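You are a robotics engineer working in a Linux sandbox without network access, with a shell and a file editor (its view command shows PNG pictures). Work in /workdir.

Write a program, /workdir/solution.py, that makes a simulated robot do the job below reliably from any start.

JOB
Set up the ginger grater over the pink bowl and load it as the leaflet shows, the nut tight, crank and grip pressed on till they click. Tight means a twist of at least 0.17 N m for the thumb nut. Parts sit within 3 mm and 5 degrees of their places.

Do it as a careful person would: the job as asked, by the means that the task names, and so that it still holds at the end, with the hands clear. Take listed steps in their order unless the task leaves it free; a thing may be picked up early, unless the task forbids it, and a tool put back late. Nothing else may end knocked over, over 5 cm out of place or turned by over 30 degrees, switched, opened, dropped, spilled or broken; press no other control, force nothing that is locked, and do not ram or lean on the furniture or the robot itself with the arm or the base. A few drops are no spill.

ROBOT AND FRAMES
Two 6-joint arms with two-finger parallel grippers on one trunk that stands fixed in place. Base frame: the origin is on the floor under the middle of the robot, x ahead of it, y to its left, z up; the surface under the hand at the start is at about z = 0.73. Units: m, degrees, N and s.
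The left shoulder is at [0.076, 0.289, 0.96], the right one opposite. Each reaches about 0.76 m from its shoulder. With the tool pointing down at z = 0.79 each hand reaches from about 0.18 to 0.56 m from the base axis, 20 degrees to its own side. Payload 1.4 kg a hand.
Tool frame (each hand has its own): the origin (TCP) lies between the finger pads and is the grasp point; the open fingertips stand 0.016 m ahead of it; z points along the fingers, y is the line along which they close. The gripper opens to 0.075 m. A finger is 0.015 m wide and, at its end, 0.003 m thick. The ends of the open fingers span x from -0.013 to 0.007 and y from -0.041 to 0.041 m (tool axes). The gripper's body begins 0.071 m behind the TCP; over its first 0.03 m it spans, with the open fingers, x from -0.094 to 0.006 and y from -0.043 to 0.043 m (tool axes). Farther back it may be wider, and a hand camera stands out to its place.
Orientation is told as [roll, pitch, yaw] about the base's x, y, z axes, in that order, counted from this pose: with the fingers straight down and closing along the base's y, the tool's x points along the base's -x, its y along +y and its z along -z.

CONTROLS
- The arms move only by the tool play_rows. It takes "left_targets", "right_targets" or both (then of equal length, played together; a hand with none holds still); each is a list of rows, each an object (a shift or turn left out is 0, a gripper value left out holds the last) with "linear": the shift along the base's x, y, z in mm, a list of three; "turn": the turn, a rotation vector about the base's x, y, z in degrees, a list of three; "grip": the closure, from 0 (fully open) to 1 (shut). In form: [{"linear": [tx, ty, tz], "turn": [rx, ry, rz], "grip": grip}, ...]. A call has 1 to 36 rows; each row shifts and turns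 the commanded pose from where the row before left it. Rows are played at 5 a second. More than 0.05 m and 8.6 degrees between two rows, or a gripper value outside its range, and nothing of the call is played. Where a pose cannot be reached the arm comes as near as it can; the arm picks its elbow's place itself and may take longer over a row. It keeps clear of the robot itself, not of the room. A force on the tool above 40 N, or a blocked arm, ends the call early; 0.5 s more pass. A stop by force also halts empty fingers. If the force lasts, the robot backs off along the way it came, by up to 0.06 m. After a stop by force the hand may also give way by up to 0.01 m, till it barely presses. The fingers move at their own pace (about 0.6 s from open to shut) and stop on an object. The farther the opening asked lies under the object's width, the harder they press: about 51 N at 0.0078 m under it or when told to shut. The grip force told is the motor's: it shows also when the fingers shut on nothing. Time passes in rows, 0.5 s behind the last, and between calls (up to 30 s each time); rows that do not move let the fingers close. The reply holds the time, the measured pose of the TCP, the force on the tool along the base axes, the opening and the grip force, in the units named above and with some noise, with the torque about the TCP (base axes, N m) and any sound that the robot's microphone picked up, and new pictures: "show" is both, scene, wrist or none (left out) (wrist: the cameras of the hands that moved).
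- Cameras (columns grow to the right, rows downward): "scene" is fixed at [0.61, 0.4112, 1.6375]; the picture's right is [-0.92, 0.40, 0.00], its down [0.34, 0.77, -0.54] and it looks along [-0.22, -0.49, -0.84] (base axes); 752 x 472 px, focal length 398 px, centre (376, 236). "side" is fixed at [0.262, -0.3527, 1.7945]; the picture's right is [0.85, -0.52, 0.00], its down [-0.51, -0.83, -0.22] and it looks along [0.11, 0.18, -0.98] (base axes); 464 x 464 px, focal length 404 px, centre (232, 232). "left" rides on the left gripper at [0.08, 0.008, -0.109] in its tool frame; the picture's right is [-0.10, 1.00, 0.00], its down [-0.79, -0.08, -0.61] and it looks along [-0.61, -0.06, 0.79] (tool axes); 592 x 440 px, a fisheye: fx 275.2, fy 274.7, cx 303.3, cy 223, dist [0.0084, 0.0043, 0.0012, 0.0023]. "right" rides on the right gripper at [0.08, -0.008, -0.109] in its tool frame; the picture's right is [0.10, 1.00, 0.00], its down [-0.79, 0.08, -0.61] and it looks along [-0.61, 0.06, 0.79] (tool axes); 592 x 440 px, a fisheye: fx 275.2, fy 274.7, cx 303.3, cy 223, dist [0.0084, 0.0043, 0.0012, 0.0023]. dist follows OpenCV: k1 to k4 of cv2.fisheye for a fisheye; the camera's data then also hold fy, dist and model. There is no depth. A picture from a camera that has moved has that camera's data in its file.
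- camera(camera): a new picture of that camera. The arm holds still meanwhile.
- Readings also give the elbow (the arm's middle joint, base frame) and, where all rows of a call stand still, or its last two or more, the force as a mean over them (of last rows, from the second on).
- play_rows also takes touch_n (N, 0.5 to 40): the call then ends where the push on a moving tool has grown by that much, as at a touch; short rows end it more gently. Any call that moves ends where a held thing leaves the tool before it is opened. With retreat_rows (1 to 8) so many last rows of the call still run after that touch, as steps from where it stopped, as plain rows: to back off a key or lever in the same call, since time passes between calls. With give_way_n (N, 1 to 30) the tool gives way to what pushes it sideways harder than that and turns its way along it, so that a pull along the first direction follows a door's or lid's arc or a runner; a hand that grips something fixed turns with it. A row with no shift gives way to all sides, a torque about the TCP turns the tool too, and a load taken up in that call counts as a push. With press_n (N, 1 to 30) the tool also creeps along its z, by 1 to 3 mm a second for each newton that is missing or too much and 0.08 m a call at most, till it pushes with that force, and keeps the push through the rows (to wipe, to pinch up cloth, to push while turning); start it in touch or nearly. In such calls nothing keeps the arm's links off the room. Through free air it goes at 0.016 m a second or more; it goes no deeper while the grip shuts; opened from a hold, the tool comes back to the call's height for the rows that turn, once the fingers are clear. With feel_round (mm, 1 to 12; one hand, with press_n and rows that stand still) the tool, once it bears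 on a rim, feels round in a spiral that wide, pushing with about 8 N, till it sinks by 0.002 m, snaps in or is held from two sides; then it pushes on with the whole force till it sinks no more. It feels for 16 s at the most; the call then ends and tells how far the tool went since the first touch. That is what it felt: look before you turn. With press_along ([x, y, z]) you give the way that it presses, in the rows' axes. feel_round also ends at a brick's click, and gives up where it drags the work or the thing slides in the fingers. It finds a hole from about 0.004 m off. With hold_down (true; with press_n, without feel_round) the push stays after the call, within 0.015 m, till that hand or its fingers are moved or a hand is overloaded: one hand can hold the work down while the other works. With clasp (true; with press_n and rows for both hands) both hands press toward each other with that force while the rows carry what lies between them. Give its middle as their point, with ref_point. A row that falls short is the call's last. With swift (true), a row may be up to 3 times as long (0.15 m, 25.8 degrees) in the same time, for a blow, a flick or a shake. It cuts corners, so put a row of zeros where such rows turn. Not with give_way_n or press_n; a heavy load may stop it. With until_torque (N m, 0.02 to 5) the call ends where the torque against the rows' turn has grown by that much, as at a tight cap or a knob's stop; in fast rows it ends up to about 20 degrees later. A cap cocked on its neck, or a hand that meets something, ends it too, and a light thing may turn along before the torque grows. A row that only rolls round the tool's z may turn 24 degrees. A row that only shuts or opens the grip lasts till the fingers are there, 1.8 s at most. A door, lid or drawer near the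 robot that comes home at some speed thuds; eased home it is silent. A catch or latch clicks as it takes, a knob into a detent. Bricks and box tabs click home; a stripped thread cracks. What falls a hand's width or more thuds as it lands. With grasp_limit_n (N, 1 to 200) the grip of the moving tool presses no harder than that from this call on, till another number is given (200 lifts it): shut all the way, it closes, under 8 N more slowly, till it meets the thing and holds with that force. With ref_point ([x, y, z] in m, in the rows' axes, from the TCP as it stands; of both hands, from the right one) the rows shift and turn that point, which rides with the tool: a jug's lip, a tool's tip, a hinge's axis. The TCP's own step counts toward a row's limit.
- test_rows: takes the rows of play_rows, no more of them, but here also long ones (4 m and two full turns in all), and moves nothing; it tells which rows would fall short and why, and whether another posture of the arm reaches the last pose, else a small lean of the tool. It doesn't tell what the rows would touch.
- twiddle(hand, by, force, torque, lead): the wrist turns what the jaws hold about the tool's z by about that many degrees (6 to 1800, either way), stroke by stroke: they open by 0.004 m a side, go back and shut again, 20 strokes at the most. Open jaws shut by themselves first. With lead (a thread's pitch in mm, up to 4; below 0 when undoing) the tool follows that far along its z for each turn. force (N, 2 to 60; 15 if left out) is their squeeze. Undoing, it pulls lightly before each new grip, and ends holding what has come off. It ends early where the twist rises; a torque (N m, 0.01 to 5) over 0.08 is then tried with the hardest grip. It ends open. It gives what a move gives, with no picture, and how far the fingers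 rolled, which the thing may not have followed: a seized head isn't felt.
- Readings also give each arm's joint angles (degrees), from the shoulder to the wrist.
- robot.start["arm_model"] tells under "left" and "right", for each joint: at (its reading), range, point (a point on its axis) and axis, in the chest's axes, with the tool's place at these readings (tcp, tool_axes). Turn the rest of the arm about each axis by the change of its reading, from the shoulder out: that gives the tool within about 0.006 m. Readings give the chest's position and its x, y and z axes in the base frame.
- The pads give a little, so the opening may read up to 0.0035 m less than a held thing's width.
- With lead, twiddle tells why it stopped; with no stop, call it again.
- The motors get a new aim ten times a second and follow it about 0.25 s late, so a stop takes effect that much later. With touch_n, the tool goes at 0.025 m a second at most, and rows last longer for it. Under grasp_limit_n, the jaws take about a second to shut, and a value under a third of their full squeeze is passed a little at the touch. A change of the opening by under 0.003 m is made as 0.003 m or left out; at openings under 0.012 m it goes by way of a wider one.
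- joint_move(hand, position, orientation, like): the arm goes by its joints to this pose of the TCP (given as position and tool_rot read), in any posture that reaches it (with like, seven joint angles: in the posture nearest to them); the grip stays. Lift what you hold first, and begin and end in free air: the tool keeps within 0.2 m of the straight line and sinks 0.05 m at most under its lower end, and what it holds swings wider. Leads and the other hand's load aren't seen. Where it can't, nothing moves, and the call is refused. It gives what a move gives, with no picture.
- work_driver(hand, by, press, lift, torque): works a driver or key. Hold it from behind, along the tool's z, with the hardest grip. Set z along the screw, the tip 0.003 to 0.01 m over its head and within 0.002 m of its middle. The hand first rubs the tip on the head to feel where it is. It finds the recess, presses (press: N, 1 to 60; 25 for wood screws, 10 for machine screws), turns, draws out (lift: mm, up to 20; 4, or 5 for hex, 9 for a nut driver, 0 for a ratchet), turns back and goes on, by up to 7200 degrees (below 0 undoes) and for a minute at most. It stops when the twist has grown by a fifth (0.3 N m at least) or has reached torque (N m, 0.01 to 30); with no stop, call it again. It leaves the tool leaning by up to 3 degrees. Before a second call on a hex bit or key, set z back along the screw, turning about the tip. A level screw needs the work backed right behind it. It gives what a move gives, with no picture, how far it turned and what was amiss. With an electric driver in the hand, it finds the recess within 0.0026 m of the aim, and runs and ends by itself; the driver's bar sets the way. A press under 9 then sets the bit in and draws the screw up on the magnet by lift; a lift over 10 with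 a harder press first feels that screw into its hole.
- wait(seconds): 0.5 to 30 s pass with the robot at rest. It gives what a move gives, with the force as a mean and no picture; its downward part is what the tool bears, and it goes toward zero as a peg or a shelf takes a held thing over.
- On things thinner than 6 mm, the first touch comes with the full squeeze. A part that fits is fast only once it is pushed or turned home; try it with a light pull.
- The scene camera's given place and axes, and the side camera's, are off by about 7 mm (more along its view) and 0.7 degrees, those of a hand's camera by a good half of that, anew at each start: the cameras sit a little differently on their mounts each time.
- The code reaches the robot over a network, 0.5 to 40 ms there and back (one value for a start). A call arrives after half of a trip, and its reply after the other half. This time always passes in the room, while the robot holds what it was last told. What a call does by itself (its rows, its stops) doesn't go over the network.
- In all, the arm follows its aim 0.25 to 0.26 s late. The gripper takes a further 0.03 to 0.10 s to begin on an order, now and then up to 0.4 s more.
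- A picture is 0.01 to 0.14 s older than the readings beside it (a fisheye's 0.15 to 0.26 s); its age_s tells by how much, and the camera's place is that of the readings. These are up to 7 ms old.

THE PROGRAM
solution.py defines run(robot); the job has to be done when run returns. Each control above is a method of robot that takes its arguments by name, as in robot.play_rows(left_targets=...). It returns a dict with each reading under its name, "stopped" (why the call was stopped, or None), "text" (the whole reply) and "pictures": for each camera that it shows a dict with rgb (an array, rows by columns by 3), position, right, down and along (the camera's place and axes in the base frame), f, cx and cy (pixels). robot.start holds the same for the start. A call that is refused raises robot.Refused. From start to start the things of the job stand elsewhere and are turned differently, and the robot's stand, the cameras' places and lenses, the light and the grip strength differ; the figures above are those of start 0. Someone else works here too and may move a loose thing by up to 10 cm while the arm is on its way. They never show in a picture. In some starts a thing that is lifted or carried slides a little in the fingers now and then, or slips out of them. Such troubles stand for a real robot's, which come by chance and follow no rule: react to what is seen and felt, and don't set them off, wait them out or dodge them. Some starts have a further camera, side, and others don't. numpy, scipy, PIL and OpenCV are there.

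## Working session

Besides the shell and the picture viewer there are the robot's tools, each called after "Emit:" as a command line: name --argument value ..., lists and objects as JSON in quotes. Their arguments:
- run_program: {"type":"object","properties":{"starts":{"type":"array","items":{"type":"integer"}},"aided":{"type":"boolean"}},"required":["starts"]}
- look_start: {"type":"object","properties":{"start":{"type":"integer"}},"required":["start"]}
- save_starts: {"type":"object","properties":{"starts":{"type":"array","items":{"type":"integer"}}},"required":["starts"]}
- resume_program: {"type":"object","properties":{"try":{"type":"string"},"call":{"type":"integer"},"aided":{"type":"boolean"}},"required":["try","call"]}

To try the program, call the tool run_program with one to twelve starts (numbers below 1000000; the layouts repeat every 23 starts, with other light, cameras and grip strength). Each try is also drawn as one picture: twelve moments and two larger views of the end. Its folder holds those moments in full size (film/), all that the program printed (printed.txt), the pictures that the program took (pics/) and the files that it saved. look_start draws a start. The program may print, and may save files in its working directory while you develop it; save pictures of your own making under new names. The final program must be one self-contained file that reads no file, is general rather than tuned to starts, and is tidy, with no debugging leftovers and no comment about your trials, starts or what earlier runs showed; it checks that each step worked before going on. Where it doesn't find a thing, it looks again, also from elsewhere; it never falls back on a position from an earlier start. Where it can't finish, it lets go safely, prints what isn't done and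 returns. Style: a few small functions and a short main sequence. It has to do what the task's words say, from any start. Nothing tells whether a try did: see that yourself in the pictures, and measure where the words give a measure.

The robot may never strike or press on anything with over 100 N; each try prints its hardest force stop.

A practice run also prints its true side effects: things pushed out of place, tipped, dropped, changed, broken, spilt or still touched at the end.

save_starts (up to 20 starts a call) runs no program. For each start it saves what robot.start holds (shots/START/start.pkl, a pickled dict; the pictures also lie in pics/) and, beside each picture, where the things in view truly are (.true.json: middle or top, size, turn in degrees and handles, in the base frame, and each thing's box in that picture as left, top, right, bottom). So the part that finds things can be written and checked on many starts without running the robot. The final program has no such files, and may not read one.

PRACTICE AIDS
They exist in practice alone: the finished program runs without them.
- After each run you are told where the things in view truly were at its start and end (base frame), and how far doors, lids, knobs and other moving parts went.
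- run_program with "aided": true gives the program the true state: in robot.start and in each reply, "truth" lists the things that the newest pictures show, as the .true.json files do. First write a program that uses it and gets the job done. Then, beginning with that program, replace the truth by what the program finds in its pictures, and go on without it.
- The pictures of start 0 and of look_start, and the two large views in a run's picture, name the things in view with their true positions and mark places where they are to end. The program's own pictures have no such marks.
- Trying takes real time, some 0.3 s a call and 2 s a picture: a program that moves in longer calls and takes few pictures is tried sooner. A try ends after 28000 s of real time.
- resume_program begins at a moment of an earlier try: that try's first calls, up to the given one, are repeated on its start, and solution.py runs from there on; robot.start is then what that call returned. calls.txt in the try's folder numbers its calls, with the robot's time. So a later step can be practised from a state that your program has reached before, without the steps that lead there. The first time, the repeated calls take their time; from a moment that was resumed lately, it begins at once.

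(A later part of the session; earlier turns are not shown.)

```bash
cd /workdir; cat > dev/lib0.py <<'EOF'
import numpy as np, pickle, time
from scipy.spatial.transform import Rotation as Rot
np.set_printoptions(precision=4,suppress=True,linewidth=170)
R0=np.diag([-1.,1,-1])
N=np.array([[0,0,1.],[0,1,0],[-1,0,0]])
SH={'left':np.array([.06,.3,.96]),'right':np.array([.06,-.3,.96])}
def rot(ax,a): return Rot.from_euler(ax,a,degrees=True).as_matrix()
def rpy(r,p,y): return rot('xyz',[r,p,y])@R0
def ik(h,p,R):
    W=np.array(p)-R@[.044,0,.1663]-SH[h]
    a1=np.degrees(np.arctan2(W[1],W[0]))
    pit,a5,a6=Rot.from_matrix(rot('z',-a1)@R@N.T).as_euler('YZX',degrees=True)
    r=np.hypot(W[0],W[1])-.02-.074*np.cos(np.radians(pit)); z=W[2]+.074*np.sin(np.radians(pit))
    L1,L2=.264,np.hypot(.245,.06)
    c=(r*r+z*z-L1*L1-L2*L2)/(2*L1*L2)
    if abs(c)>1: return None
    e=np.arccos(c); a2=np.degrees(np.arctan2(r,z)-np.arctan2(L2*np.sin(e),L1+L2*np.cos(e)))
    a3=np.degrees(e)+13.76
    return np.array([a1,a2,a3,pit-a2-a3+90,a5,a6])
def ok(h,p,R):
    q=ik(h,p,R)
    return q is not None and -80<q[1]<112 and 28<q[2]<168 and abs(q[3])<84 and abs(q[4])<80 and abs(q[5])<113
def azi(h,p): return np.degrees(np.arctan2(p[1]-SH[h][1],p[0]-SH[h][0]))
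def tool(h,p,tilt,roll,side=0):
    return rot('z',azi(h,p))@rot('y',-tilt)@rot('x',side)@rot('z',roll)@R0
class B:
    def __init__(s,robot):
        s.r=robot; s.last=robot.start; s.pics=[]; s.truth={}
        s.note(robot.start)
    def note(s,r):
        for t in r.get('truth') or []: s.truth[t['name']]=t
    def pose(s,h):
        return np.array(s.last[h+'_position']), rpy(*s.last[h+'_tool_rot'])
    def pic(s,h,tag=''):
        r=s.r.camera(camera=h); p=r['pictures'][h]; s.note(r)
        p.update(tag=tag,cam=h,truth=r.get('truth'),read={k:v for k,v in s.last.items() if k not in('pictures','truth','arm_model')}); s.pics.append(p); return p
    def save(s): pickle.dump(s.pics,open('pics.pkl','wb'))
    def rows(s,h,rows,**kw):
        s.last=s.r.play_rows(**{h+'_targets':rows},**kw); return s.last
    def go(s,h,p,R,grip=None,step=0.03,astep=7,still=0,**kw):
        p0,Rc=s.pose(h)
        d=np.array(p)-p0; w=Rot.from_matrix(R@Rc.T).as_rotvec(degrees=True)
        n=int(max(1,np.ceil(np.linalg.norm(d)/step),np.ceil(np.linalg.norm(w)/astep)))
        rows=[dict(linear=list(d/n*1000),turn=list(w/n)) for i in range(n)]+[{} for i in range(still)]
        if grip is not None: rows[0]['grip']=grip
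        for i in range(0,len(rows),36):
            s.rows(h,rows[i:i+36],**kw)
            if s.last['stopped']: break
        p1,R1=s.pose(h)
        print('go',h,np.round(p,4),'err',np.round((p1-p)*1000,1),np.round(Rot.from_matrix(R1@R.T).as_rotvec(degrees=True),1),s.last['stopped'],s.last[h+'_contact_force'],s.last[h+'_width'],s.last['t'])
        return s.last
EOF
cat dev/lib0.py - > solution.py <<'EOF'
def run(robot):
    b=B(robot); h='right'
    print(robot.start.get('truth')[:1])
    print(ik(h,*b.pose(h)),b.last[h+'_joint angles'],ik('left',*b.pose('left')),b.last['left_joint angles'])
    b.go('left',[.25,.5,.95],rpy(0,0,30))
    b.go(h,[.40,0.03,.83],rpy(0,0,0),still=2); b.pic(h,'base')
    t0=time.time()
    for name,rows in [('zero',[{}])]*3+[('x.5',[dict(linear=[.5,0,0])])]*12+[('-x.5',[dict(linear=[-.5,0,0])])]*12+[('y1',[dict(linear=[0,1,0])])]*8+[('-y1',[dict(linear=[0,-1,0])])]*8+[('z1',[dict(linear=[0,0,1])])]*8+[('-z1',[dict(linear=[0,0,-1])])]*8+[('z3',[dict(linear=[0,0,3])])]*5+[('-z3',[dict(linear=[0,0,-3])])]*5:
        r=b.rows(h,rows); print(name,r[h+'_position'],r[h+'_tool_rot'],r[h+'_contact_force'],r['t'])
    print('time',time.time()-t0); print(r['text']); print(r.keys())
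    for name in ['grater base','grater column','drum housing','thumb nut','grater crank','crank grip','feed hopper','pusher']:
        t=b.truth[name]; c=np.array(t['centre'])
        for roll in (-100,-35,35,100):
            best=None
            for tilt in (0,10,20,30):
                R=tool(h,c,tilt,roll)@rot('y',-15)
                for d in (.11,.125,.14,.16,.18,.2):
                    p=c-R@(np.array([.08,-.008,-.109])+d*np.array([-.3,0,.95]))
                    if p[2]>.84 and ok(h,p,R) or (p[2]>.81 and 'hous' not in name and ok(h,p,R) and np.linalg.norm(p[:2]-b.truth['drum housing']['centre'][:2])>.13): best=(p,R); break
                if best: break
            if best:
                p0,Rc=b.pose(h)
                b.go(h,[p0[0],p0[1],.87],Rc)
                if roll==-100: b.go(h,[p0[0],p0[1],.87],tool(h,p0,15,0))
                b.go(h,[p[0],p[1],.87],R)
                b.go(h,p,R,still=2); b.pic(h,name)
    print('time',time.time()-t0)
    b.save()
EOF
```

```text
(no output)
```

Emit:
run_program --starts '[14]' --aided true

```text
start 14: the program ran to its end; ended at 237 s after 208 calls; force stops 0; side effects: none; picture: runs/004_start14/film.png
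truly, at the start (base frame, m): grater base middle [0.378, 0.079, 0.745], turned -89.0 degrees; catch bowl middle [0.455, 0.298, 0.76], turned 96.0 degrees; grater column middle [0.229, 0.131, 0.765], turned 26.0 degrees; drum housing middle [0.314, -0.349, 0.778], turned -145.0 degrees; grating drum middle [0.242, 0.312, 0.764], turned 93.0 degrees; feed hopper middle [0.411, -0.251, 0.758], turned 25.0 degrees; ginger chunk middle [0.385, 0.429, 0.748], turned 81.0 degrees; ginger chunk middle [0.425, 0.52, 0.748], turned -131.0 degrees; pusher middle [0.416, -0.51, 0.764], turned -77.0 degrees; thumb nut middle [0.31, -0.095, 0.739], turned -9.0 degrees; grater crank middle [0.502, -0.07, 0.74], turned 125.0 degrees; crank grip middle [0.209, -0.234, 0.742], turned 64.0 degrees; drum cradle middle [0.242, 0.321, 0.742], turned -87.0 degrees; leaflet middle [0.693, 0.051, 0.863], turned -89.0 degrees
truly, at the end (base frame, m): grater base middle [0.378, 0.079, 0.745], turned -89.0 degrees; catch bowl middle [0.455, 0.298, 0.76], turned 96.0 degrees; grater column middle [0.229, 0.131, 0.765], turned 26.0 degrees; drum housing middle [0.314, -0.349, 0.778], turned -145.0 degrees; grating drum middle [0.242, 0.312, 0.764], turned 93.0 degrees; feed hopper middle [0.411, -0.251, 0.758], turned 25.0 degrees; ginger chunk middle [0.385, 0.429, 0.748], turned 81.0 degrees; ginger chunk middle [0.425, 0.52, 0.748], turned -131.0 degrees; pusher middle [0.416, -0.51, 0.764], turned -77.0 degrees; thumb nut middle [0.31, -0.095, 0.739], turned -9.0 degrees; grater crank middle [0.502, -0.07, 0.74], turned 125.0 degrees; crank grip middle [0.209, -0.234, 0.742], turned 64.0 degrees; drum cradle middle [0.242, 0.321, 0.742], turned -87.0 degrees; tape measure middle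 [0.69, -0.5, 0.763], turned -78.0 degrees
0.6] None [-2.1, -0.7, -0.1] 0.075 194.9
go right [ 0.4187 -0.2603  0.8246] err [0.9 0.6 1.1] [ 0.1  0.1 -0.2] None [-0.2, 0.9, 0.6] 0.075 196.2
go right [ 0.4196 -0.2597  0.87  ] err [-2.4  0.  -4.4] [-0.1  0.5  0.1] None [-0.1, 0.3, -0.7] 0.075 197.2
go right [ 0.4227 -0.248   0.87  ] err [ 1.2 -2.4  0.5] [ 0.1  0.3 -0.2] None [-1.3, -0.6, -0.9] 0.075 199.8
go right [ 0.4227 -0.248   0.8246] err [0.5 0.8 3.8] [ 0.3 -0.4 -0.1] None [-0.9, -0.4, 0.1] 0.075 201.1
go right [ 0.4232 -0.2472  0.87  ] err [-1.  -0.1 -4.2] [-0.1  0.3 -0.1] None [0.2, 0.2, -0.4] 0.075 202.1
go right [ 0.4122 -0.239   0.87  ] err [1.5 0.2 0.8] [ 0.3 -0.1  0. ] None [2.3, 0.3, -0.5] 0.075 204.8
go right [ 0.4122 -0.239   0.8246] err [0.9 1.  3.2] [ 0.2 -0.4  0.1] None [2.7, 0.3, -0.3] 0.075 206.3
go right [ 0.4131 -0.238   0.87  ] err [-1.5 -1.4 -3.5] [-0.1  0.4 -0. ] None [-2.0, 0.6, -1.3] 0.075 207.2
go right [ 0.4006 -0.2448  0.87  ] err [0.4 1.8 1.8] [ 0.1 -0.2 -0.1] None [1.4, 0.0, -0.2] 0.075 209.8
go right [ 0.4006 -0.2448  0.8246] err [0.8 1.5 1.6] [ 0.1 -0.2  0. ] None [-0.2, 0.0, 0.1] 0.075 211.1
go right [ 0.4014 -0.2433  0.87  ] err [-2.4  0.2 -3.7] [-0.1  0.5  0.1] None [-3.3, -0.4, -1.0] 0.075 212.1
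go right [ 0.4014 -0.2433  0.87  ] err [ 1.8 -0.3  0.1] [-0.1  0.4  0.3] None [-3.5, -0.4, -0.4] 0.075 215.6
go right [ 0.4092 -0.5302  0.87  ] err [1.  0.7 1.9] [-0.3  0.1 -0. ] None [-0.2, -0.2, -0.2] 0.075 220.6
go right [ 0.4092 -0.5302  0.8138] err [ 1.5 -1.5  1.3] [-0.3  0.1 -0.2] None [-0.2, 0.2, 0.1] 0.075 221.9
go right [ 0.4107 -0.5317  0.87  ] err [-1.   0.6 -5. ] [0.5 0.3 0.1] None [-0.2, 0.3, -1.4] 0.075 222.9
go right [ 0.4315 -0.5247  0.87  ] err [-2.1 -1.8  1.8] [ 0.1  0.  -0.6] None [4.1, -1.7, 0.3] 0.075 225.5
go right [ 0.4315 -0.5247  0.8138] err [1.  0.1 1.9] [-0.2 -0.4  0.3] None [-4.8, 2.0, -0.3] 0.075 226.9
go right [ 0.4325 -0.5246  0.87  ] err [-1.   1.5 -3.7] [0.2 0.4 0. ] None [0.6, 0.8, 0.1] 0.075 227.9
go right [ 0.4351 -0.5005  0.87  ] err [ 1.6 -1.2  1.5] [ 0.1 -0.1 -0.1] None [0.1, -0.5, 0.5] 0.075 230.4
go right [ 0.4351 -0.5005  0.8138] err [0.5 0.8 4.5] [-0.2 -0.4 -0. ] None [-0.4, -0.4, 0.0] 0.075 231.7
go right [ 0.4356 -0.4997  0.87  ] err [-1.3  1.  -5.4] [0.2 0.6 0.3] None [1.2, 0.4, -0.8] 0.075 232.7
go right [ 0.4154 -0.4887  0.87  ] err [1.3 0.5 1.6] [ 0.2 -0.1 -0.2] None [2.4, -1.8, -0.3] 0.075 235.3
go right [ 0.4154 -0.4887  0.8138] err [ 0.7 -1.   2.8] [-0.  -0.3 -0. ] None [0.8, 0.0, 0.7] 0.075 236.6
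time 133.62102031707764
```

```bash
cd /workdir; d=$(ls -d runs/* | tail -1); head -100 $d/printed.txt | cut -c1-220
```

```text
[{'name': 'grater base', 'centre': [0.378, 0.079, 0.745], 'size': [0.2, 0.14, 0.031], 'yaw': -89.0, 'tilt': 0, 'foot_top_z': [0.73, 0.761]}]
[40.7946 10.3195 87.178  82.5886  0.2064 40.7946] [40.8, 10.4, 0.0, 87.1, 82.6, 89.8, 40.8] [-18.4551  17.0071  91.9977  70.9003  -0.2846 -18.4553] [18.4, 17.0, 0.0, 92.0, 71.0, 89.7, 18.4]
go left [0.25 0.5  0.95] err [-1.1 -0.4  0.2] [0.1 0.2 0.2] None [-3.6, -2.8, -2.0] 0.075 2.8
go right [0.4  0.03 0.83] err [-0.8  0.7  1.2] [ 0.2  0.2 -0. ] None [-1.5, -0.9, -1.0] 0.075 5.5
zero [0.3992, 0.0307, 0.8312] [0.2, 0.1, 0.0] [-2.1, -0.6, -1.0] 6.3
zero [0.3992, 0.0306, 0.8312] [0.2, 0.1, 0.0] [-1.0, -1.2, -0.9] 7.0
zero [0.3993, 0.0306, 0.8312] [0.2, 0.1, 0.0] [-1.5, -0.8, 0.9] 7.8
x.5 [0.3993, 0.0306, 0.8312] [0.2, 0.1, 0.0] [-0.4, -1.3, -0.6] 8.5
x.5 [0.4001, 0.0303, 0.8317] [0.2, 0.1, 0.0] [-2.8, -1.2, 0.9] 9.2
x.5 [0.4012, 0.0314, 0.8315] [0.3, 0.0, 0.0] [-0.4, -1.0, -0.1] 10.0
x.5 [0.4012, 0.0314, 0.8316] [0.3, 0.0, 0.0] [-0.5, -0.9, 0.2] 10.7
x.5 [0.4012, 0.0314, 0.8316] [0.3, 0.0, 0.0] [-1.1, -0.4, -0.4] 11.5
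x.5 [0.4031, 0.0309, 0.8312] [0.3, 0.0, 0.0] [-1.2, -1.1, -0.3] 12.2
x.5 [0.4031, 0.0309, 0.8312] [0.3, 0.0, 0.0] [-2.3, -1.2, -0.7] 12.9
x.5 [0.404, 0.0308, 0.8309] [0.3, 0.0, 0.0] [-2.2, -0.9, -0.1] 13.7
x.5 [0.404, 0.0309, 0.831] [0.3, 0.0, 0.0] [-1.2, 0.1, 0.6] 14.4
x.5 [0.405, 0.0307, 0.8313] [0.2, 0.1, 0.0] [-4.2, -4.0, -0.1] 15.2
x.5 [0.4051, 0.0309, 0.8316] [0.3, 0.0, 0.0] [-1.5, -0.7, -0.4] 15.9
x.5 [0.4058, 0.031, 0.8311] [0.2, 0.1, 0.0] [-2.2, -1.3, -1.1] 16.6
-x.5 [0.4058, 0.0312, 0.8311] [0.3, 0.0, 0.0] [0.9, -0.7, 0.4] 17.4
-x.5 [0.404, 0.0298, 0.829] [0.0, 0.4, 0.0] [-5.4, -4.0, -0.1] 18.1
-x.5 [0.4037, 0.0304, 0.8283] [0.0, 0.3, 0.0] [1.5, 0.7, 0.0] 18.9
-x.5 [0.4037, 0.0303, 0.8282] [0.0, 0.4, 0.0] [0.6, 0.0, 0.2] 19.6
-x.5 [0.4032, 0.0302, 0.8281] [-0.1, 0.4, 0.1] [0.7, 1.6, -0.1] 20.3
-x.5 [0.4022, 0.0292, 0.8273] [-0.1, 0.5, 0.1] [1.4, 0.5, -0.5] 21.1
-x.5 [0.4022, 0.0292, 0.8272] [-0.2, 0.5, 0.1] [0.6, 1.3, -0.2] 21.8
-x.5 [0.4019, 0.0289, 0.8275] [-0.2, 0.5, 0.1] [1.3, 0.8, 0.9] 22.6
-x.5 [0.4019, 0.0289, 0.8275] [-0.2, 0.5, 0.1] [1.4, 1.4, 0.7] 23.3
-x.5 [0.4008, 0.0287, 0.8267] [-0.2, 0.5, 0.1] [2.1, 0.7, -0.8] 24.0
-x.5 [0.4007, 0.0286, 0.8266] [-0.2, 0.5, 0.1] [1.3, 0.5, -0.5] 24.8
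-x.5 [0.4003, 0.0288, 0.8267] [-0.2, 0.6, 0.1] [1.5, 1.6, -0.3] 25.5
y1 [0.4003, 0.0292, 0.8274] [-0.1, 0.5, 0.1] [-0.2, -0.8, -0.7] 26.3
y1 [0.4005, 0.031, 0.8289] [0.0, 0.3, 0.1] [-0.9, -0.9, -0.2] 27.0
y1 [0.4005, 0.0311, 0.829] [0.0, 0.3, 0.1] [-0.9, -0.9, 0.6] 27.7
y1 [0.4004, 0.0331, 0.8309] [0.2, 0.1, 0.1] [-5.2, -3.9, -0.6] 28.5
y1 [0.4008, 0.0332, 0.8312] [0.2, 0.1, 0.1] [-0.6, -1.0, 0.0] 29.2
y1 [0.4013, 0.0349, 0.8307] [0.3, 0.0, 0.1] [-1.4, -1.5, 0.6] 30.0
y1 [0.4007, 0.0357, 0.8313] [0.2, 0.1, 0.1] [-1.0, -0.5, -0.7] 30.7
y1 [0.4011, 0.0373, 0.8312] [0.3, 0.0, 0.1] [-1.0, -1.2, 0.2] 31.4
-y1 [0.4014, 0.037, 0.8313] [0.3, 0.0, 0.0] [0.0, 0.3, 0.6] 32.2
-y1 [0.4, 0.0352, 0.8289] [0.0, 0.3, 0.0] [1.6, 1.5, -1.0] 32.9
-y1 [0.3999, 0.035, 0.8279] [-0.1, 0.4, 0.0] [1.2, 0.0, 0.9] 33.7
-y1 [0.3994, 0.0338, 0.8273] [-0.1, 0.5, 0.0] [1.1, 1.8, -0.2] 34.4
-y1 [0.3991, 0.0331, 0.8268] [-0.2, 0.5, 0.0] [0.6, 0.6, -0.7] 35.1
-y1 [0.3988, 0.0319, 0.8272] [-0.2, 0.5, 0.0] [1.5, 1.0, -0.7] 35.9
-y1 [0.3984, 0.0306, 0.827] [-0.2, 0.6, 0.0] [-3.3, -3.7, 0.0] 36.6
-y1 [0.399, 0.0305, 0.827] [-0.1, 0.5, 0.0] [0.7, 1.3, -0.3] 37.4
z1 [0.3985, 0.0296, 0.8274] [-0.2, 0.6, 0.0] [-5.2, -2.6, -1.2] 38.1
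z1 [0.3984, 0.0299, 0.8281] [-0.2, 0.6, 0.0] [0.3, 0.4, -0.5] 38.8
z1 [0.3988, 0.0292, 0.8285] [-0.2, 0.6, 0.0] [0.5, 0.2, 0.3] 39.6
z1 [0.3997, 0.0302, 0.8312] [0.0, 0.4, 0.0] [-0.5, 0.3, -0.4] 40.3
z1 [0.3994, 0.0298, 0.8314] [-0.1, 0.5, 0.0] [-1.6, -1.5, -0.3] 41.1
z1 [0.3997, 0.03, 0.8335] [0.0, 0.4, 0.0] [6.2, 5.8, 0.0] 41.9
z1 [0.3994, 0.0297, 0.8346] [-0.1, 0.5, 0.0] [-1.2, -0.8, -0.9] 42.6
z1 [0.3992, 0.0297, 0.8349] [-0.1, 0.4, 0.0] [1.2, 0.2, -0.6] 43.4
-z1 [0.3992, 0.0297, 0.8348] [-0.1, 0.5, 0.0] [-4.2, -3.9, -1.2] 44.1
-z1 [0.3994, 0.0299, 0.835] [-0.1, 0.4, 0.0] [0.1, 0.2, 0.1] 44.9
-z1 [0.3989, 0.0293, 0.8335] [-0.1, 0.4, 0.0] [1.1, 1.3, -0.2] 45.6
-z1 [0.3988, 0.0295, 0.8332] [-0.1, 0.5, 0.0] [0.0, -1.0, -0.3] 46.3
-z1 [0.3993, 0.0298, 0.8332] [0.0, 0.3, 0.0] [1.1, -0.1, 0.4] 47.1
-z1 [0.399, 0.0295, 0.8311] [0.0, 0.4, 0.0] [0.4, 0.6, -0.1] 47.8
-z1 [0.3992, 0.0298, 0.8311] [0.0, 0.3, 0.0] [0.7, 0.2, 0.6] 48.6
-z1 [0.3992, 0.0298, 0.831] [0.0, 0.3, 0.0] [-1.5, -1.3, -0.7] 49.3
z3 [0.4, 0.0305, 0.8335] [0.1, 0.2, 0.0] [-1.2, -1.6, -0.5] 50.0
z3 [0.4001, 0.0309, 0.8361] [0.1, 0.2, 0.0] [-0.3, 0.0, -0.6] 50.8
z3 [0.3995, 0.0297, 0.8364] [0.0, 0.4, 0.0] [0.2, 0.9, 0.2] 51.5
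z3 [0.4, 0.0301, 0.8402] [0.1, 0.3, 0.0] [2.7, 2.9, -0.1] 52.3
z3 [0.3992, 0.0302, 0.842] [-0.1, 0.4, 0.1] [-0.7, 0.7, -0.8] 53.0
-z3 [0.3993, 0.0296, 0.84] [-0.1, 0.4, 0.0] [-0.2, 1.5, 0.7] 53.7
-z3 [0.4001, 0.0306, 0.8397] [0.1, 0.2, 0.0] [0.2, 0.8, 0.2] 54.5
-z3 [0.399, 0.0301, 0.8359] [0.0, 0.4, 0.0] [-1.5, -1.8, -0.9] 55.2
-z3 [0.3991, 0.0297, 0.8325] [0.0, 0.3, 0.0] [1.5, 1.1, 0.0] 56.0
-z3 [0.399, 0.0306, 0.8312] [0.2, 0.2, 0.1] [4.4, 3.7, 0.6] 56.7
time 22.037636041641235
t: 56.7
left_position: [0.25, 0.5002, 0.9505]
left_tool_rot: [0.2, 0.0, 30.2]
left_contact_force: [-1.2, -1.0, -0.2]
left_torque: [0.01, -0.01, -0.01]
left_width: 0.075
left_finger_force: 0.2
left_joint angles: [-44.2, 10.4, 0.0, 100.0, 69.6, 90.2, -14.0]
left_elbow: [0.1091, 0.3469, 1.2201]
right_position: [0.399, 0.0306, 0.8312]
right_tool_rot: [0.2, 0.2, 0.1]
right_contact_force: [4.4, 3.7, 0.6]
right_torque: [-0.03, 0.02, 0.01]
right_width: 0.075
right_finger_force: 0.1
right_joint angles: [40.7, 62.5, 0.0, 43.7, 73.8, 89.8, 40.6]
right_elbow: [0.2531, -0.1338, 1.0819]
right joints allow a turn about the tool's z of: [70.0, -160.0]
chest position: [-0.0, -0.0002, 0.96]
chest axes: [[1.0, 0.0, 0.0], [0.0, 1.0, 0.0], [0.0, 0.0, 1.0]]
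dict_keys(['stopped', 'text', 't', 'left_position', 'left_tool_rot', 'left_contact_force', 'left_torque', 'left_width', 'left_finger_force', 'left_joint angles', 'left_elbow', 'right_position', 'right_tool_rot', 'right_c
go right [0.399  0.0306 0.87  ] err [ 1.  -1.  -2.2] [-0.1 -0.  -0.1] None [2.1, 2.1, -0.9] 0.075 57.6
go right [0.399  0.0306 0.87  ] err [ 0.7 -0.8 -1.8] [-0.2 -0.2 -0.4] None [1.4, 2.5, 0.0] 0.075 59.6
go right [0.39   0.0772 0.87  ] err [ 0.8 -2.   3.7] [-0.1 -0.2  0.3] None [-5.6, -6.9, -0.7] 0.075 62.9
go right [0.39   0.0772 0.8116] err [0.5 2.9 1.7] [ 0.4 -0.6 -0.2] None [0.8, 0.5, 0.5] 0.075 64.5
go right [0.3905 0.0801 0.87  ] err [-1.4 -1.7 -7.5] [-0.7  0.5  0.1] None [-4.8, -4.8, -1.0] 0.075 65.6
```

```bash
cd /workdir; cat > dev/vw.py <<'EOF'
import cv2,numpy as np,pickle
def proj(p,X):
    R=np.array([p['right'],p['down'],p['along']]); c=(np.atleast_2d(X)-p['position'])@R.T
    return projc(p,c)
def projc(p,c):
    if p.get('model')=='fisheye':
        r=np.hypot(c[:,0],c[:,1])+1e-12; th=np.arctan2(r,c[:,2]); k=p['dist']; t2=th*th
        d=th*(1+t2*(k[0]+t2*(k[1]+t2*(k[2]+t2*k[3]))))/r
        return np.c_[p['f']*c[:,0]*d+p['cx'],p['fy']*c[:,1]*d+p['cy']]
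    return np.c_[p['f']*c[:,0]/c[:,2]+p['cx'],p['f']*c[:,1]/c[:,2]+p['cy']]
def persp(p,X,size,n=400,gamma=.6,up=(0,0,1)):
    """virtual pinhole view at X, size metres wide"""
    R=np.array([p['right'],p['down'],p['along']]); d=np.array(X)-p['position']; D=np.linalg.norm(d); z=d/D
    u=np.array(up,float)+0.3*R[1]; x=np.cross(z,u); x/=np.linalg.norm(x); y=np.cross(z,x)
    g=(np.arange(n)-n/2+.5)/n*size; G=d+g[None,:,None]*x+g[:,None,None]*y
    uv=projc(p,G.reshape(-1,3)@R.T).reshape(n,n,2).astype(np.float32)
    im=cv2.remap(p['rgb'],uv[...,0],uv[...,1],cv2.INTER_CUBIC).astype(np.float32)
    im=np.clip(im/np.percentile(im,99.5),0,1)**gamma*255
    return np.ascontiguousarray(im.astype(np.uint8)[...,::-1])
def sheet(ims,w,f='/workdir/v/a.png'):
    ims=list(ims)
    while len(ims)%w: ims.append(np.zeros_like(ims[0]))
    cv2.imwrite(f,np.vstack([np.hstack(ims[i:i+w]) for i in range(0,len(ims),w)]))
EOF
cd dev; python3 -c "
from vw import *
P=pickle.load(open('../runs/004_start14/pics.pkl','rb'))
print([p['tag'] for p in P])
ims=[]
for p in P[1:]:
    t=[t for t in p['truth'] if t['name']==p['tag']][0]
    ims.append(persp(p,t['centre'],max(t['size'])*1.3+.012,360))
sheet(ims[:16],4); sheet(ims[16:],4,'/workdir/v/b.png')
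"
```

```text
['base', 'grater base', 'grater base', 'grater base', 'grater base', 'grater column', 'grater column', 'grater column', 'grater column', 'drum housing', 'drum housing', 'drum housing', 'drum housing', 'thumb nut', 'thumb nut', 'thumb nut', 'thumb nut', 'grater crank', 'grater crank', 'grater crank', 'grater crank', 'crank grip', 'crank grip', 'crank grip', 'crank grip', 'feed hopper', 'feed hopper', 'feed hopper', 'feed hopper', 'pusher', 'pusher', 'pusher', 'pusher']
```

View /workdir/v/a.png

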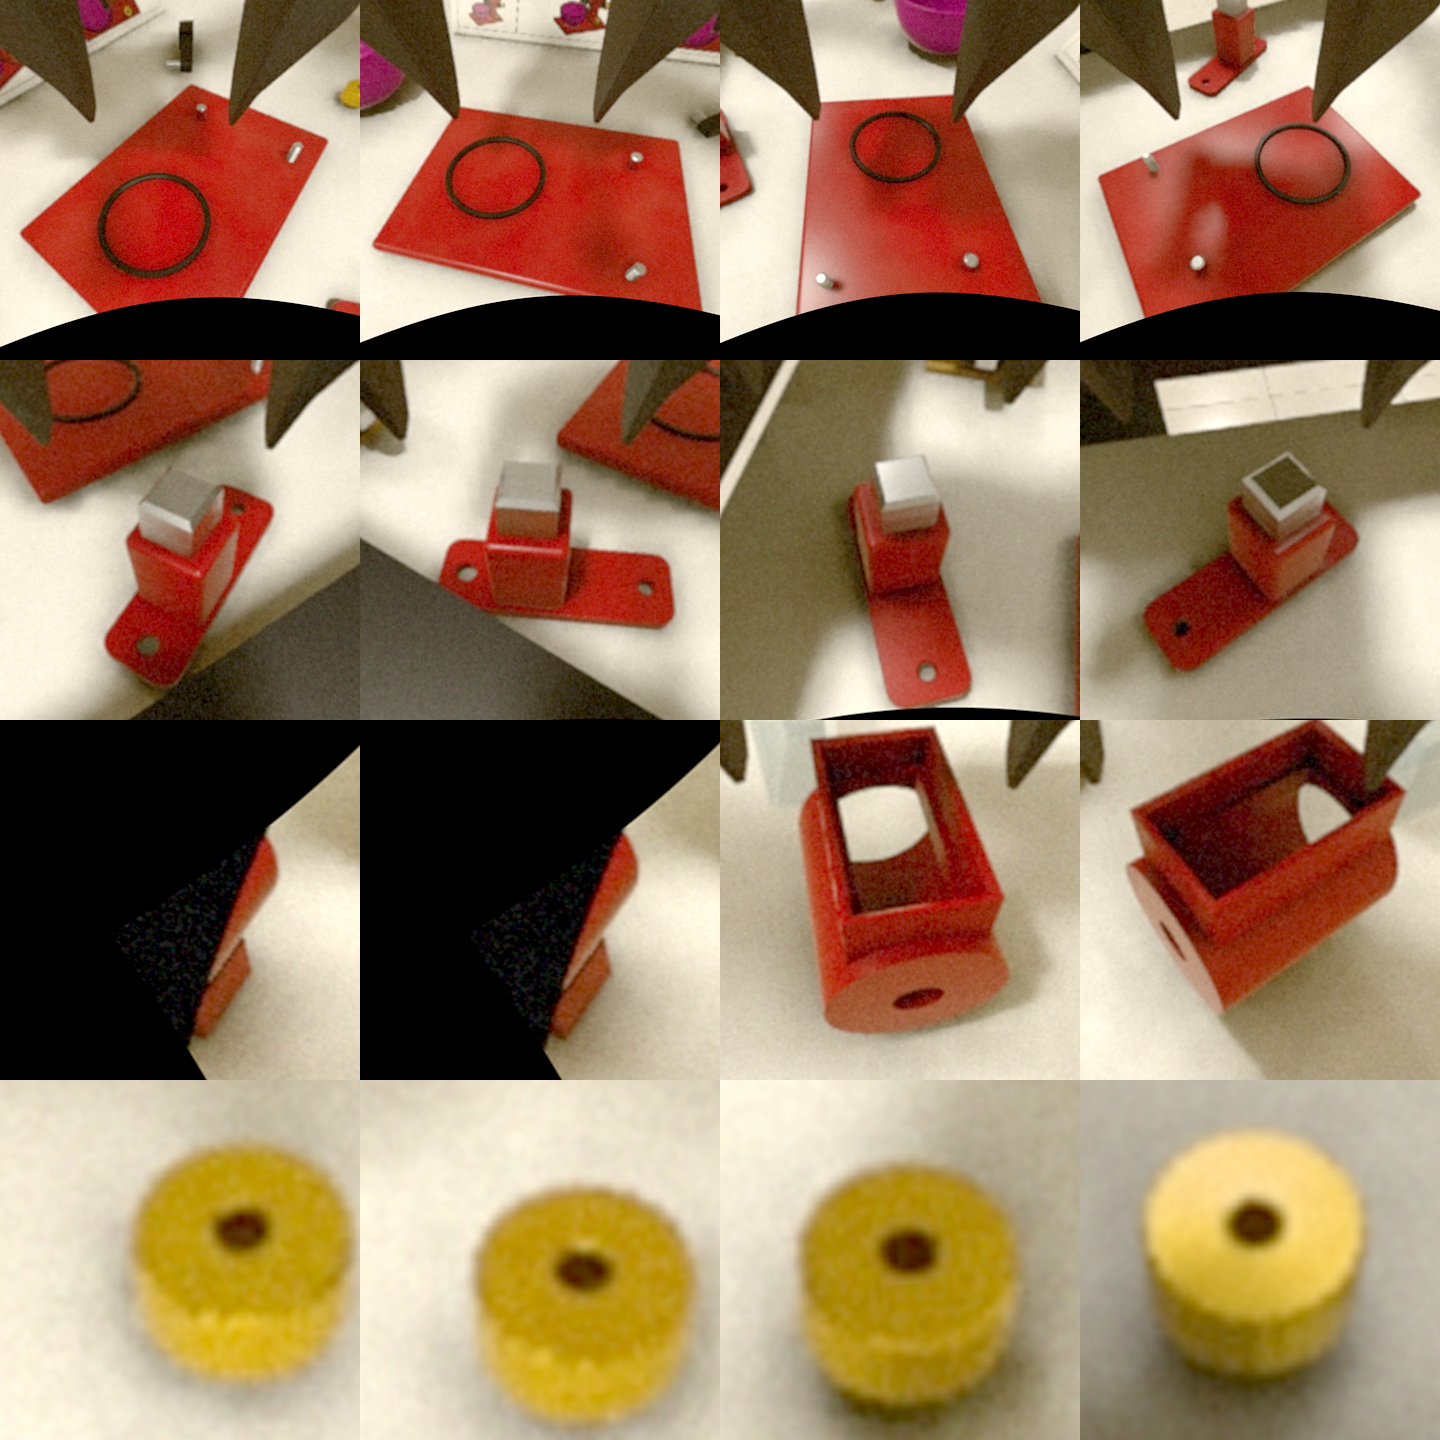

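View /workdir/v/b.png

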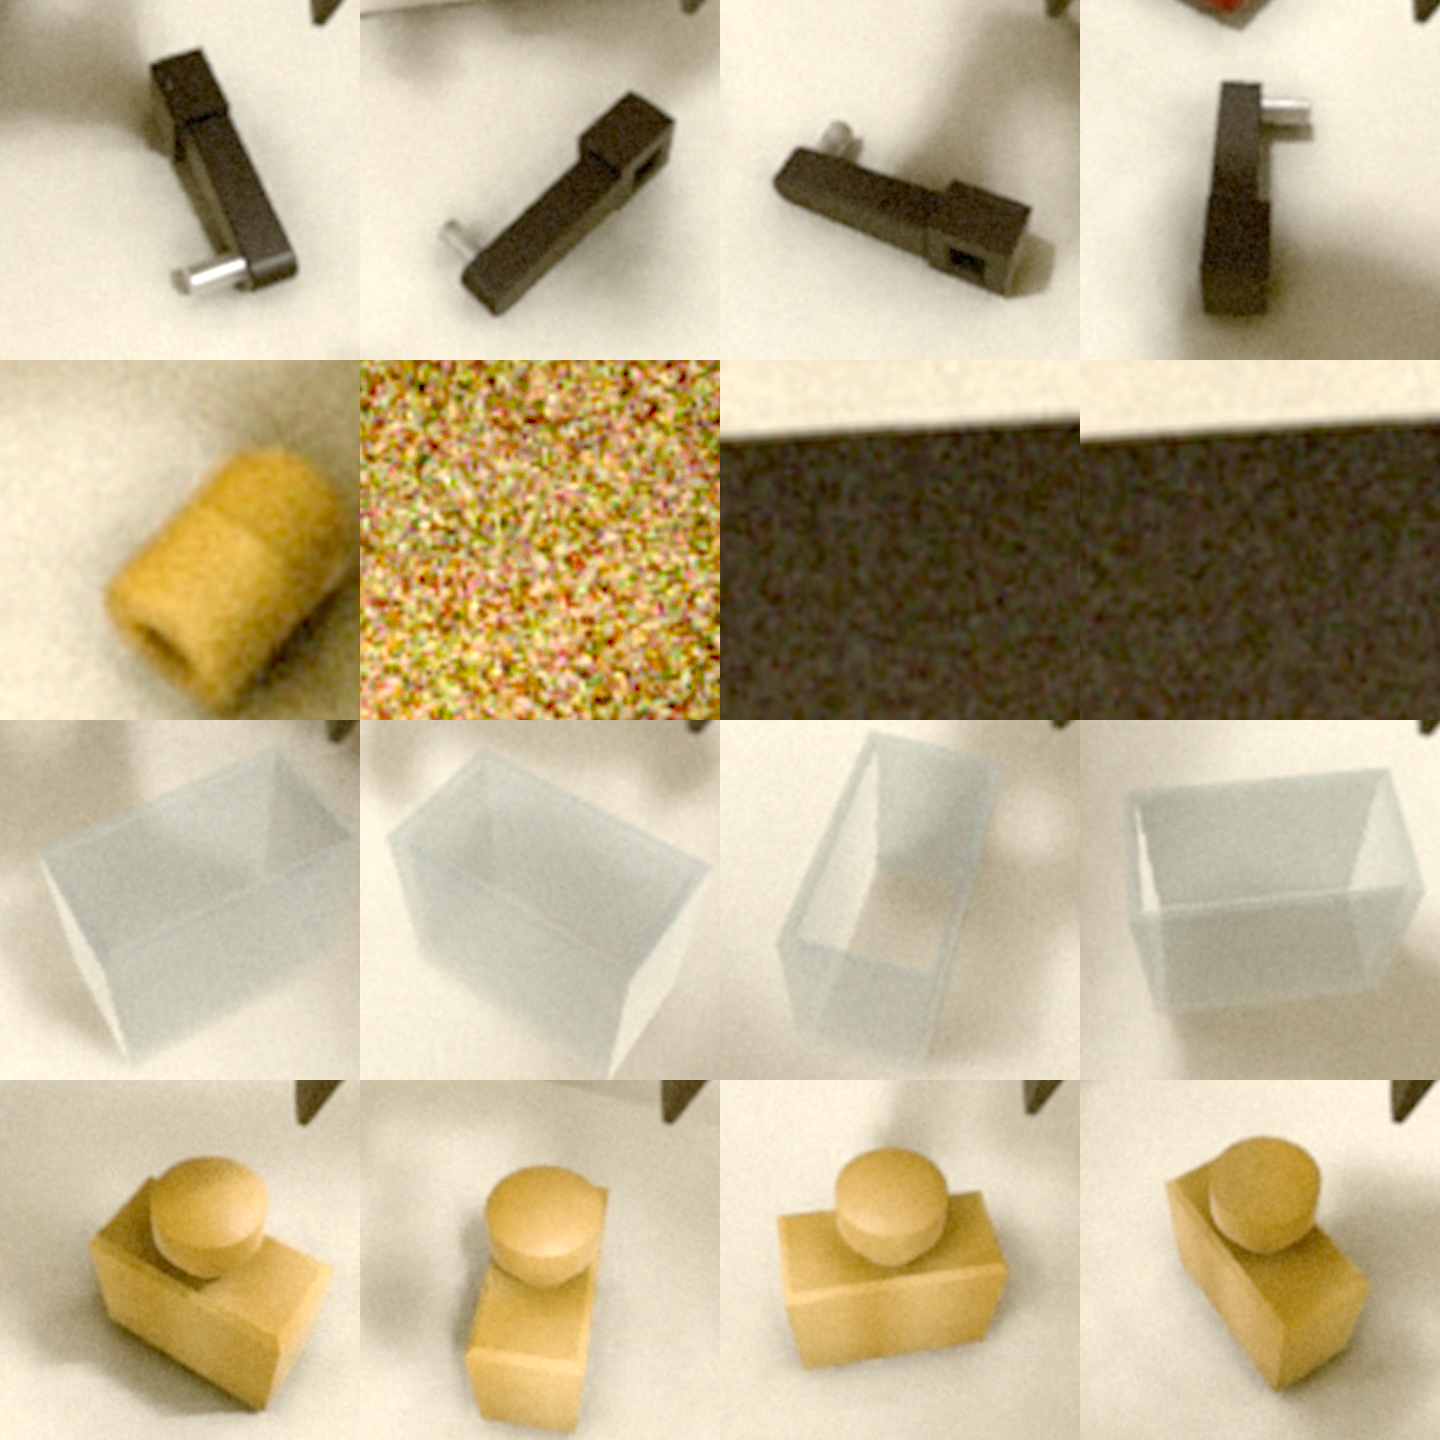

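```bash
cd /workdir; cat >> dev/lib0.py <<'EOF'
    def goj(s,h,p,R,grip=None,still=0):
        q0=ik(h,*s.pose(h)); q1=ik(h,p,R)
        n=int(max(1,np.ceil(np.abs(q1-q0).max()/4.5)))
        P=[fk(h,q0+(q1-q0)*i/n) for i in range(n+1)]
        rows=[dict(linear=list((b[0]-a[0])*1000),turn=list(Rot.from_matrix(b[1]@a[1].T).as_rotvec(degrees=True))) for a,b in zip(P,P[1:])]
        out=[]
        for r in rows:
            k=int(np.ceil(max(np.linalg.norm(r['linear'])/45,np.linalg.norm(r['turn'])/8.4,.01)))
            out+=[dict(linear=[x/k for x in r['linear']],turn=[x/k for x in r['turn']]) for _ in range(k)]
        rows=out+[{} for i in range(still)]
        if grip is not None: rows[0]['grip']=grip
        for i in range(0,len(rows),36):
            s.rows(h,rows[i:i+36])
            if s.last['stopped']: break
        p1,R1=s.pose(h)
        print('goj',h,np.round(p,4),'err',np.round((p1-p)*1000,1),np.round(Rot.from_matrix(R1@R.T).as_rotvec(degrees=True),1),s.last['stopped'],s.last[h+'_contact_force'],s.last[h+'_width'],s.last['t'])
        if np.linalg.norm(p1-p)>.015: print(s.last['text'])
def fk(h,q):
    a1,a2,a3,a4,a5,a6=q; Z=rot('z',a1)
    W=np.array([.02,0,0])+rot('y',a2)@[0,0,.264]+rot('y',a2+a3-90)@[.245,0,.06]+rot('y',a2+a3-90+a4)@[.074,0,0]
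    R=Z@rot('YZX',[a2+a3-90+a4,a5,a6])@N
    return SH[h]+Z@W+R@[.044,0,.1663],R
def spheres(p,R,w):
    S=[[-.003-.02*t,s*(w/2+.002+.02*t),.012-.072*t,.008+.018*t] for t in (0,.25,.5,.75,1) for s in(1,-1)]+[[-.044,0,-.1,.06],[-.044,0,-.17,.06],[.08,0,-.115,.028],[.03,0,-.14,.02]]
    S=np.array(S); S[:,:3]=S[:,:3]@R.T+p; return S
def gap(A,B): return (np.linalg.norm(A[:,None,:3]-B[None,:,:3],axis=2)-A[:,None,3]-B[None,:,3]).min()
EOF
cat dev/lib0.py - > solution.py <<'EOF'
HOME={'left':([.33,.40,.93],rpy(0,-20,0)),'right':([.33,-.40,.93],rpy(0,-20,0))}
def show(b,h,name,off,rad,dirs,dist):
    v='left' if h=='right' else 'right'; rng=np.random.default_rng(0); sg=1 if h=='right' else -1
    cam=np.array([.08,.008*sg,-.109])
    for d in dirs:
        d=np.array(d,float); d/=np.linalg.norm(d); best=None
        for it in range(2500):
            R=rot('z',sg*rng.uniform(20,90))@rot('y',-rng.uniform(20,120))@rot('z',rng.uniform(-115,115))@R0
            c=np.array([rng.uniform(.36,.45),rng.uniform(-.08,.08),rng.uniform(.95,1.02)]); p=c-R@off
            if not ok(h,p,R): continue
            look=-R@d; a=np.array([-.25,0,.97]); a/=np.linalg.norm(a)
            Rv=Rot.from_rotvec(look*rng.uniform(-3.2,3.2)).as_matrix()@Rot.align_vectors([look],[a])[0].as_matrix()
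            pv=c-look*dist-Rv@cam
            if not ok(v,pv,Rv): continue
            A=np.vstack([spheres(p,R,.03),[*c,rad]]); V=spheres(pv,Rv,.0); S=np.vstack([A,V])
            g=min(gap(A,V),(S[:,2]-S[:,3]).min()-.83,(S[:,0]-S[:,3]).min()-.18,.6-(S[:,0]+S[:,3]).max())
            if best is None or g>best[0]: best=(g,p,R,pv,Rv,look)
        if best is None or best[0]<.008: print('no view',name,d,best and best[0]); continue
        g,p,R,pv,Rv,look=best
        b.goj(h,p,R)
        pre=pv-look*.05+[0,sg*.05,0]
        if ok(v,pre,Rv): b.goj(v,pre,Rv,grip=1)
        b.goj(v,pv,Rv,still=2,grip=1); b.pic(v,name)
        if ok(v,pre,Rv): b.goj(v,pre,Rv)
        b.goj(v,*HOME[v])
def run(robot):
    b=B(robot)
    for h in HOME: b.goj(h,*HOME[h])
    D=[(1,0,.15),(0,1,.3),(0.1,0,1),(.7,-.5,.6),(-1,0,.4)]
    T=dict(b.truth)
    for h,name,z,dyaw,dist,rad,shift in [('right','drum housing',.815,0,.11,.055,0),('right','grater column',.775,0,.10,.05,.0),('right','thumb nut',.752,0,.055,.015,0),('right','grater crank',.752,0,.075,.04,0),('right','crank grip',.752,0,.055,.02,0),('right','pusher',.78,0,.085,.04,0),('right','feed hopper',.78,0,.085,.04,0),('left','grating drum',.772,0,.11,.055,0)]:
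        t=T[name]; c=np.array(t['centre']); p=np.array([c[0],c[1],z])
        if 'column' in name: p+=rot('z',t['yaw'])@[0,.01,0]
        Rs=[R for tilt in (0,10,-10,20,-20) for a in (0,180) for R in [rot('z',t['yaw']+dyaw+a)@rot('y',tilt)@R0] if ok(h,p,R) and ok(h,p+[0,0,.1],R) and (p+R@[.08,0,-.109])[0]>.2]
        if not Rs: print('no grasp',name); continue
        R=Rs[0]
        b.goj(h,p+[0,0,.1],R,grip=0); b.pic(h,name+' pre'); b.go(h,p,R,step=.015); b.pic(h,name+' at')
        r=b.rows(h,[dict(grip=1),{},{}],grasp_limit_n=25); print(name,r[h+'_width'],r[h+'_finger_force']); p,R=b.pose(h)
        b.go(h,p+[0,0,.1],R,step=.015,still=3); b.pic(h,name+' held')
        b.goj(h,*HOME[h])
        show(b,h,name,R.T@(c-p),rad,D,dist)
        b.goj(h,*HOME[h]); b.goj(h,p+[0,0,.1],R); b.go(h,p,R,step=.01); b.rows(h,[dict(grip=0),{}]); b.go(h,p+[0,0,.1],R); b.goj(h,*HOME[h])
        b.save()
EOF
```

```text
(no output)
```

Emit:
run_program --starts '[6]' --aided true

```text
start 6: the program ran to its end; ended at 597 s after 214 calls; force stops 0; side effects: none; picture: runs/005_start6/film.png
truly, at the start (base frame, m): grater base middle [0.476, 0.113, 0.745], turned -11.0 degrees; catch bowl middle [0.338, 0.487, 0.76], turned -154.0 degrees; grater column middle [0.385, -0.218, 0.765], turned 4.0 degrees; drum housing middle [0.374, -0.34, 0.778], turned 30.0 degrees; grating drum middle [0.304, 0.282, 0.764], turned 76.0 degrees; feed hopper middle [0.512, -0.069, 0.758], turned 171.0 degrees; ginger chunk middle [0.486, 0.411, 0.748], turned -59.0 degrees; ginger chunk middle [0.47, 0.503, 0.748], turned 117.0 degrees; pusher middle [0.598, -0.305, 0.764], turned -84.0 degrees; thumb nut middle [0.504, -0.327, 0.739], turned -168.0 degrees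; grater crank middle [0.3, -0.219, 0.74], turned 91.0 degrees; crank grip middle [0.486, -0.259, 0.742], turned 105.0 degrees; drum cradle middle [0.306, 0.291, 0.742], turned -104.0 degrees
truly, at the end (base frame, m): grater base middle [0.476, 0.113, 0.745], turned -11.0 degrees; catch bowl middle [0.338, 0.487, 0.76], turned -154.0 degrees; grater column middle [0.386, -0.221, 0.765], turned 3.0 degrees; drum housing middle [0.374, -0.339, 0.778], turned 28.0 degrees; grating drum middle [0.302, 0.283, 0.764], turned 73.0 degrees; feed hopper middle [0.512, -0.075, 0.758], turned 170.0 degrees; ginger chunk middle [0.486, 0.411, 0.748], turned -59.0 degrees; ginger chunk middle [0.47, 0.503, 0.748], turned 117.0 degrees; pusher middle [0.598, -0.305, 0.764], turned -84.0 degrees; thumb nut middle [0.505, -0.327, 0.739], turned -170.0 degrees; grater crank middle [0.306, -0.219, 0.74], turned 90.0 degrees; crank grip middle [0.469, -0.258, 0.742], turned -168.0 degrees; drum cradle middle [0.304, 0.291, 0.742], turned -107.0 degrees
goj left [0.3695 0.1395 1.0541] err [ 2.3 -1.5  3.5] [-0.2 -1.2 -0.3] None [1.1, -0.8, 0.4] 0.0 515.6
goj left [0.33 0.4  0.93] err [-0.9 -1.  -1.7] [-0.1  0.6  0.6] None [-1.5, -1.3, -0.6] 0.0 520.0
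goj right [0.4081 0.0484 1.0097] err [-0.3  2.1 -3.4] [-0.5  1.2 -0.4] None [1.2, 0.4, -0.4] 0.0344 530.9
goj left [0.3907 0.1225 1.0583] err [0.3 2.3 1.5] [ 0.3 -0.1  0. ] None [1.9, 0.4, -0.8] 0.0 535.6
goj left [0.4308 0.0471 1.0741] err [-1.9 -0.3 -3.3] [-0.   0.6 -0. ] None [-0.8, 0.2, 0.2] 0.0 537.3
goj left [0.3907 0.1225 1.0583] err [ 2.3 -0.8  4.9] [-0.4 -0.8  0.2] None [1.5, -1.8, -0.3] 0.0 538.7
goj left [0.33 0.4  0.93] err [-0.7  0.2 -3. ] [-0.1 -0.   0.1] None [1.2, -1.2, 0.0] 0.0 543.5
goj right [ 0.33 -0.4   0.93] err [-1.3  0.5  1.5] [-0.7  0.8  1.1] None [0.6, -0.3, -1.1] 0.0344 549.6
goj right [ 0.5113 -0.0685  0.879 ] err [ 1.5 -0.7  2.7] [ 0.  -0.3 -0.2] None [3.3, 1.3, 0.9] 0.0344 553.1
go right [ 0.5113 -0.0685  0.779 ] err [-0.7  0.1  0.7] [-0.2  0.2 -0.1] None [-0.1, 0.6, 0.1] 0.0344 555.9
go right [ 0.5113 -0.0685  0.879 ] err [-0.1 -1.1 -2.4] [-0.2  0.2 -0.1] None [-2.5, -1.4, -1.9] 0.0745 558.6
goj right [ 0.33 -0.4   0.93] err [1.2 0.4 3.2] [ 0.2 -0.3  0.1] None [1.6, 0.1, 1.0] 0.0745 562.1
goj left [0.304 0.282 0.872] err [ 0.6 -0.3  1. ] [-0.4 -0.3 -0.3] None [0.4, 0.4, 0.0] 0.075 566.9
go left [0.304 0.282 0.772] err [ 0.5 -0.6  1.1] [-0.2  0.   0.1] None [-0.6, -0.3, 0.9] 0.075 568.9
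grating drum 0.05 21.9
go left [0.3032 0.2817 0.8715] err [-1.4 -0.2 -2.1] [-0.   0.4  0.1] None [-0.9, -0.3, -1.6] 0.05 573.6
goj left [0.33 0.4  0.93] err [-1.4 -1.3 -0.4] [-0.5  1.  -0.3] None [1.1, -0.3, -1.2] 0.05 578.4
no view grating drum [0.9889 0.     0.1483] -0.006842944327348836
no view grating drum [0.     0.9578 0.2873] -0.0068429443273489675
no view grating drum [0.0995 0.     0.995 ] -0.006842944327348884
no view grating drum [ 0.6674 -0.4767  0.5721] -0.006842944327348891
no view grating drum [-0.9285  0.      0.3714] -0.006842944327348933
goj left [0.33 0.4  0.93] err [1.4 0.7 0.8] [ 0.2 -0.4 -0. ] None [2.2, 1.8, 0.8] 0.05 582.0
goj left [0.3032 0.2817 0.8715] err [2.  0.4 2.2] [ 0.7  0.  -0.1] None [-0.3, -0.5, 0.1] 0.05 586.7
go left [0.3032 0.2817 0.7715] err [-1.1  1.3  0.8] [ 0.3 -0.2  0.1] None [0.4, 0.7, -0.1] 0.05 589.5
go left [0.3032 0.2817 0.8715] err [-1.4  0.  -1.8] [-0.1  0.5 -0. ] None [-1.3, 1.4, -0.4] 0.0749 592.0
goj left [0.33 0.4  0.93] err [ 0.9 -0.9 -0.1] [-0.4  0.2  0.1] None [-1.3, -0.5, -1.2] 0.0749 596.7
```

```bash
cd /workdir; d=$(ls -d runs/* | tail -1); grep -v '^go' $d/printed.txt | grep -v '^left_\|^right_\|^chest\|^t:' | cut -c1-260 | head -40
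```

```text
drum housing 0.042 23.0
no view drum housing [0.9889 0.     0.1483] -0.006842944327348863
no view drum housing [0.     0.9578 0.2873] -0.006842944327348905
no view drum housing [0.0995 0.     0.995 ] -0.006842944327348905
no view drum housing [ 0.6674 -0.4767  0.5721] -0.0068429443273488565
no view drum housing [-0.9285  0.      0.3714] -0.006842944327348898
grater column 0.03 25.5
no view grater column [0.9889 0.     0.1483] 0.000850958971539844
no view grater column [0.     0.9578 0.2873] 0.0008509589715398301
no view grater column [0.0995 0.     0.995 ] 0.0008509589715398301
no view grater column [ 0.6674 -0.4767  0.5721] 0.0008509589715397052
no view grater column [-0.9285  0.      0.3714] 0.0008509589715398162
thumb nut 0.0239 21.9
grater crank 0.0135 21.1
crank grip 0.0236 24.6
no grasp pusher
feed hopper 0.0346 25.5
grating drum 0.05 21.9
no view grating drum [0.9889 0.     0.1483] -0.006842944327348836
no view grating drum [0.     0.9578 0.2873] -0.0068429443273489675
no view grating drum [0.0995 0.     0.995 ] -0.006842944327348884
no view grating drum [ 0.6674 -0.4767  0.5721] -0.006842944327348891
no view grating drum [-0.9285  0.      0.3714] -0.006842944327348933
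```

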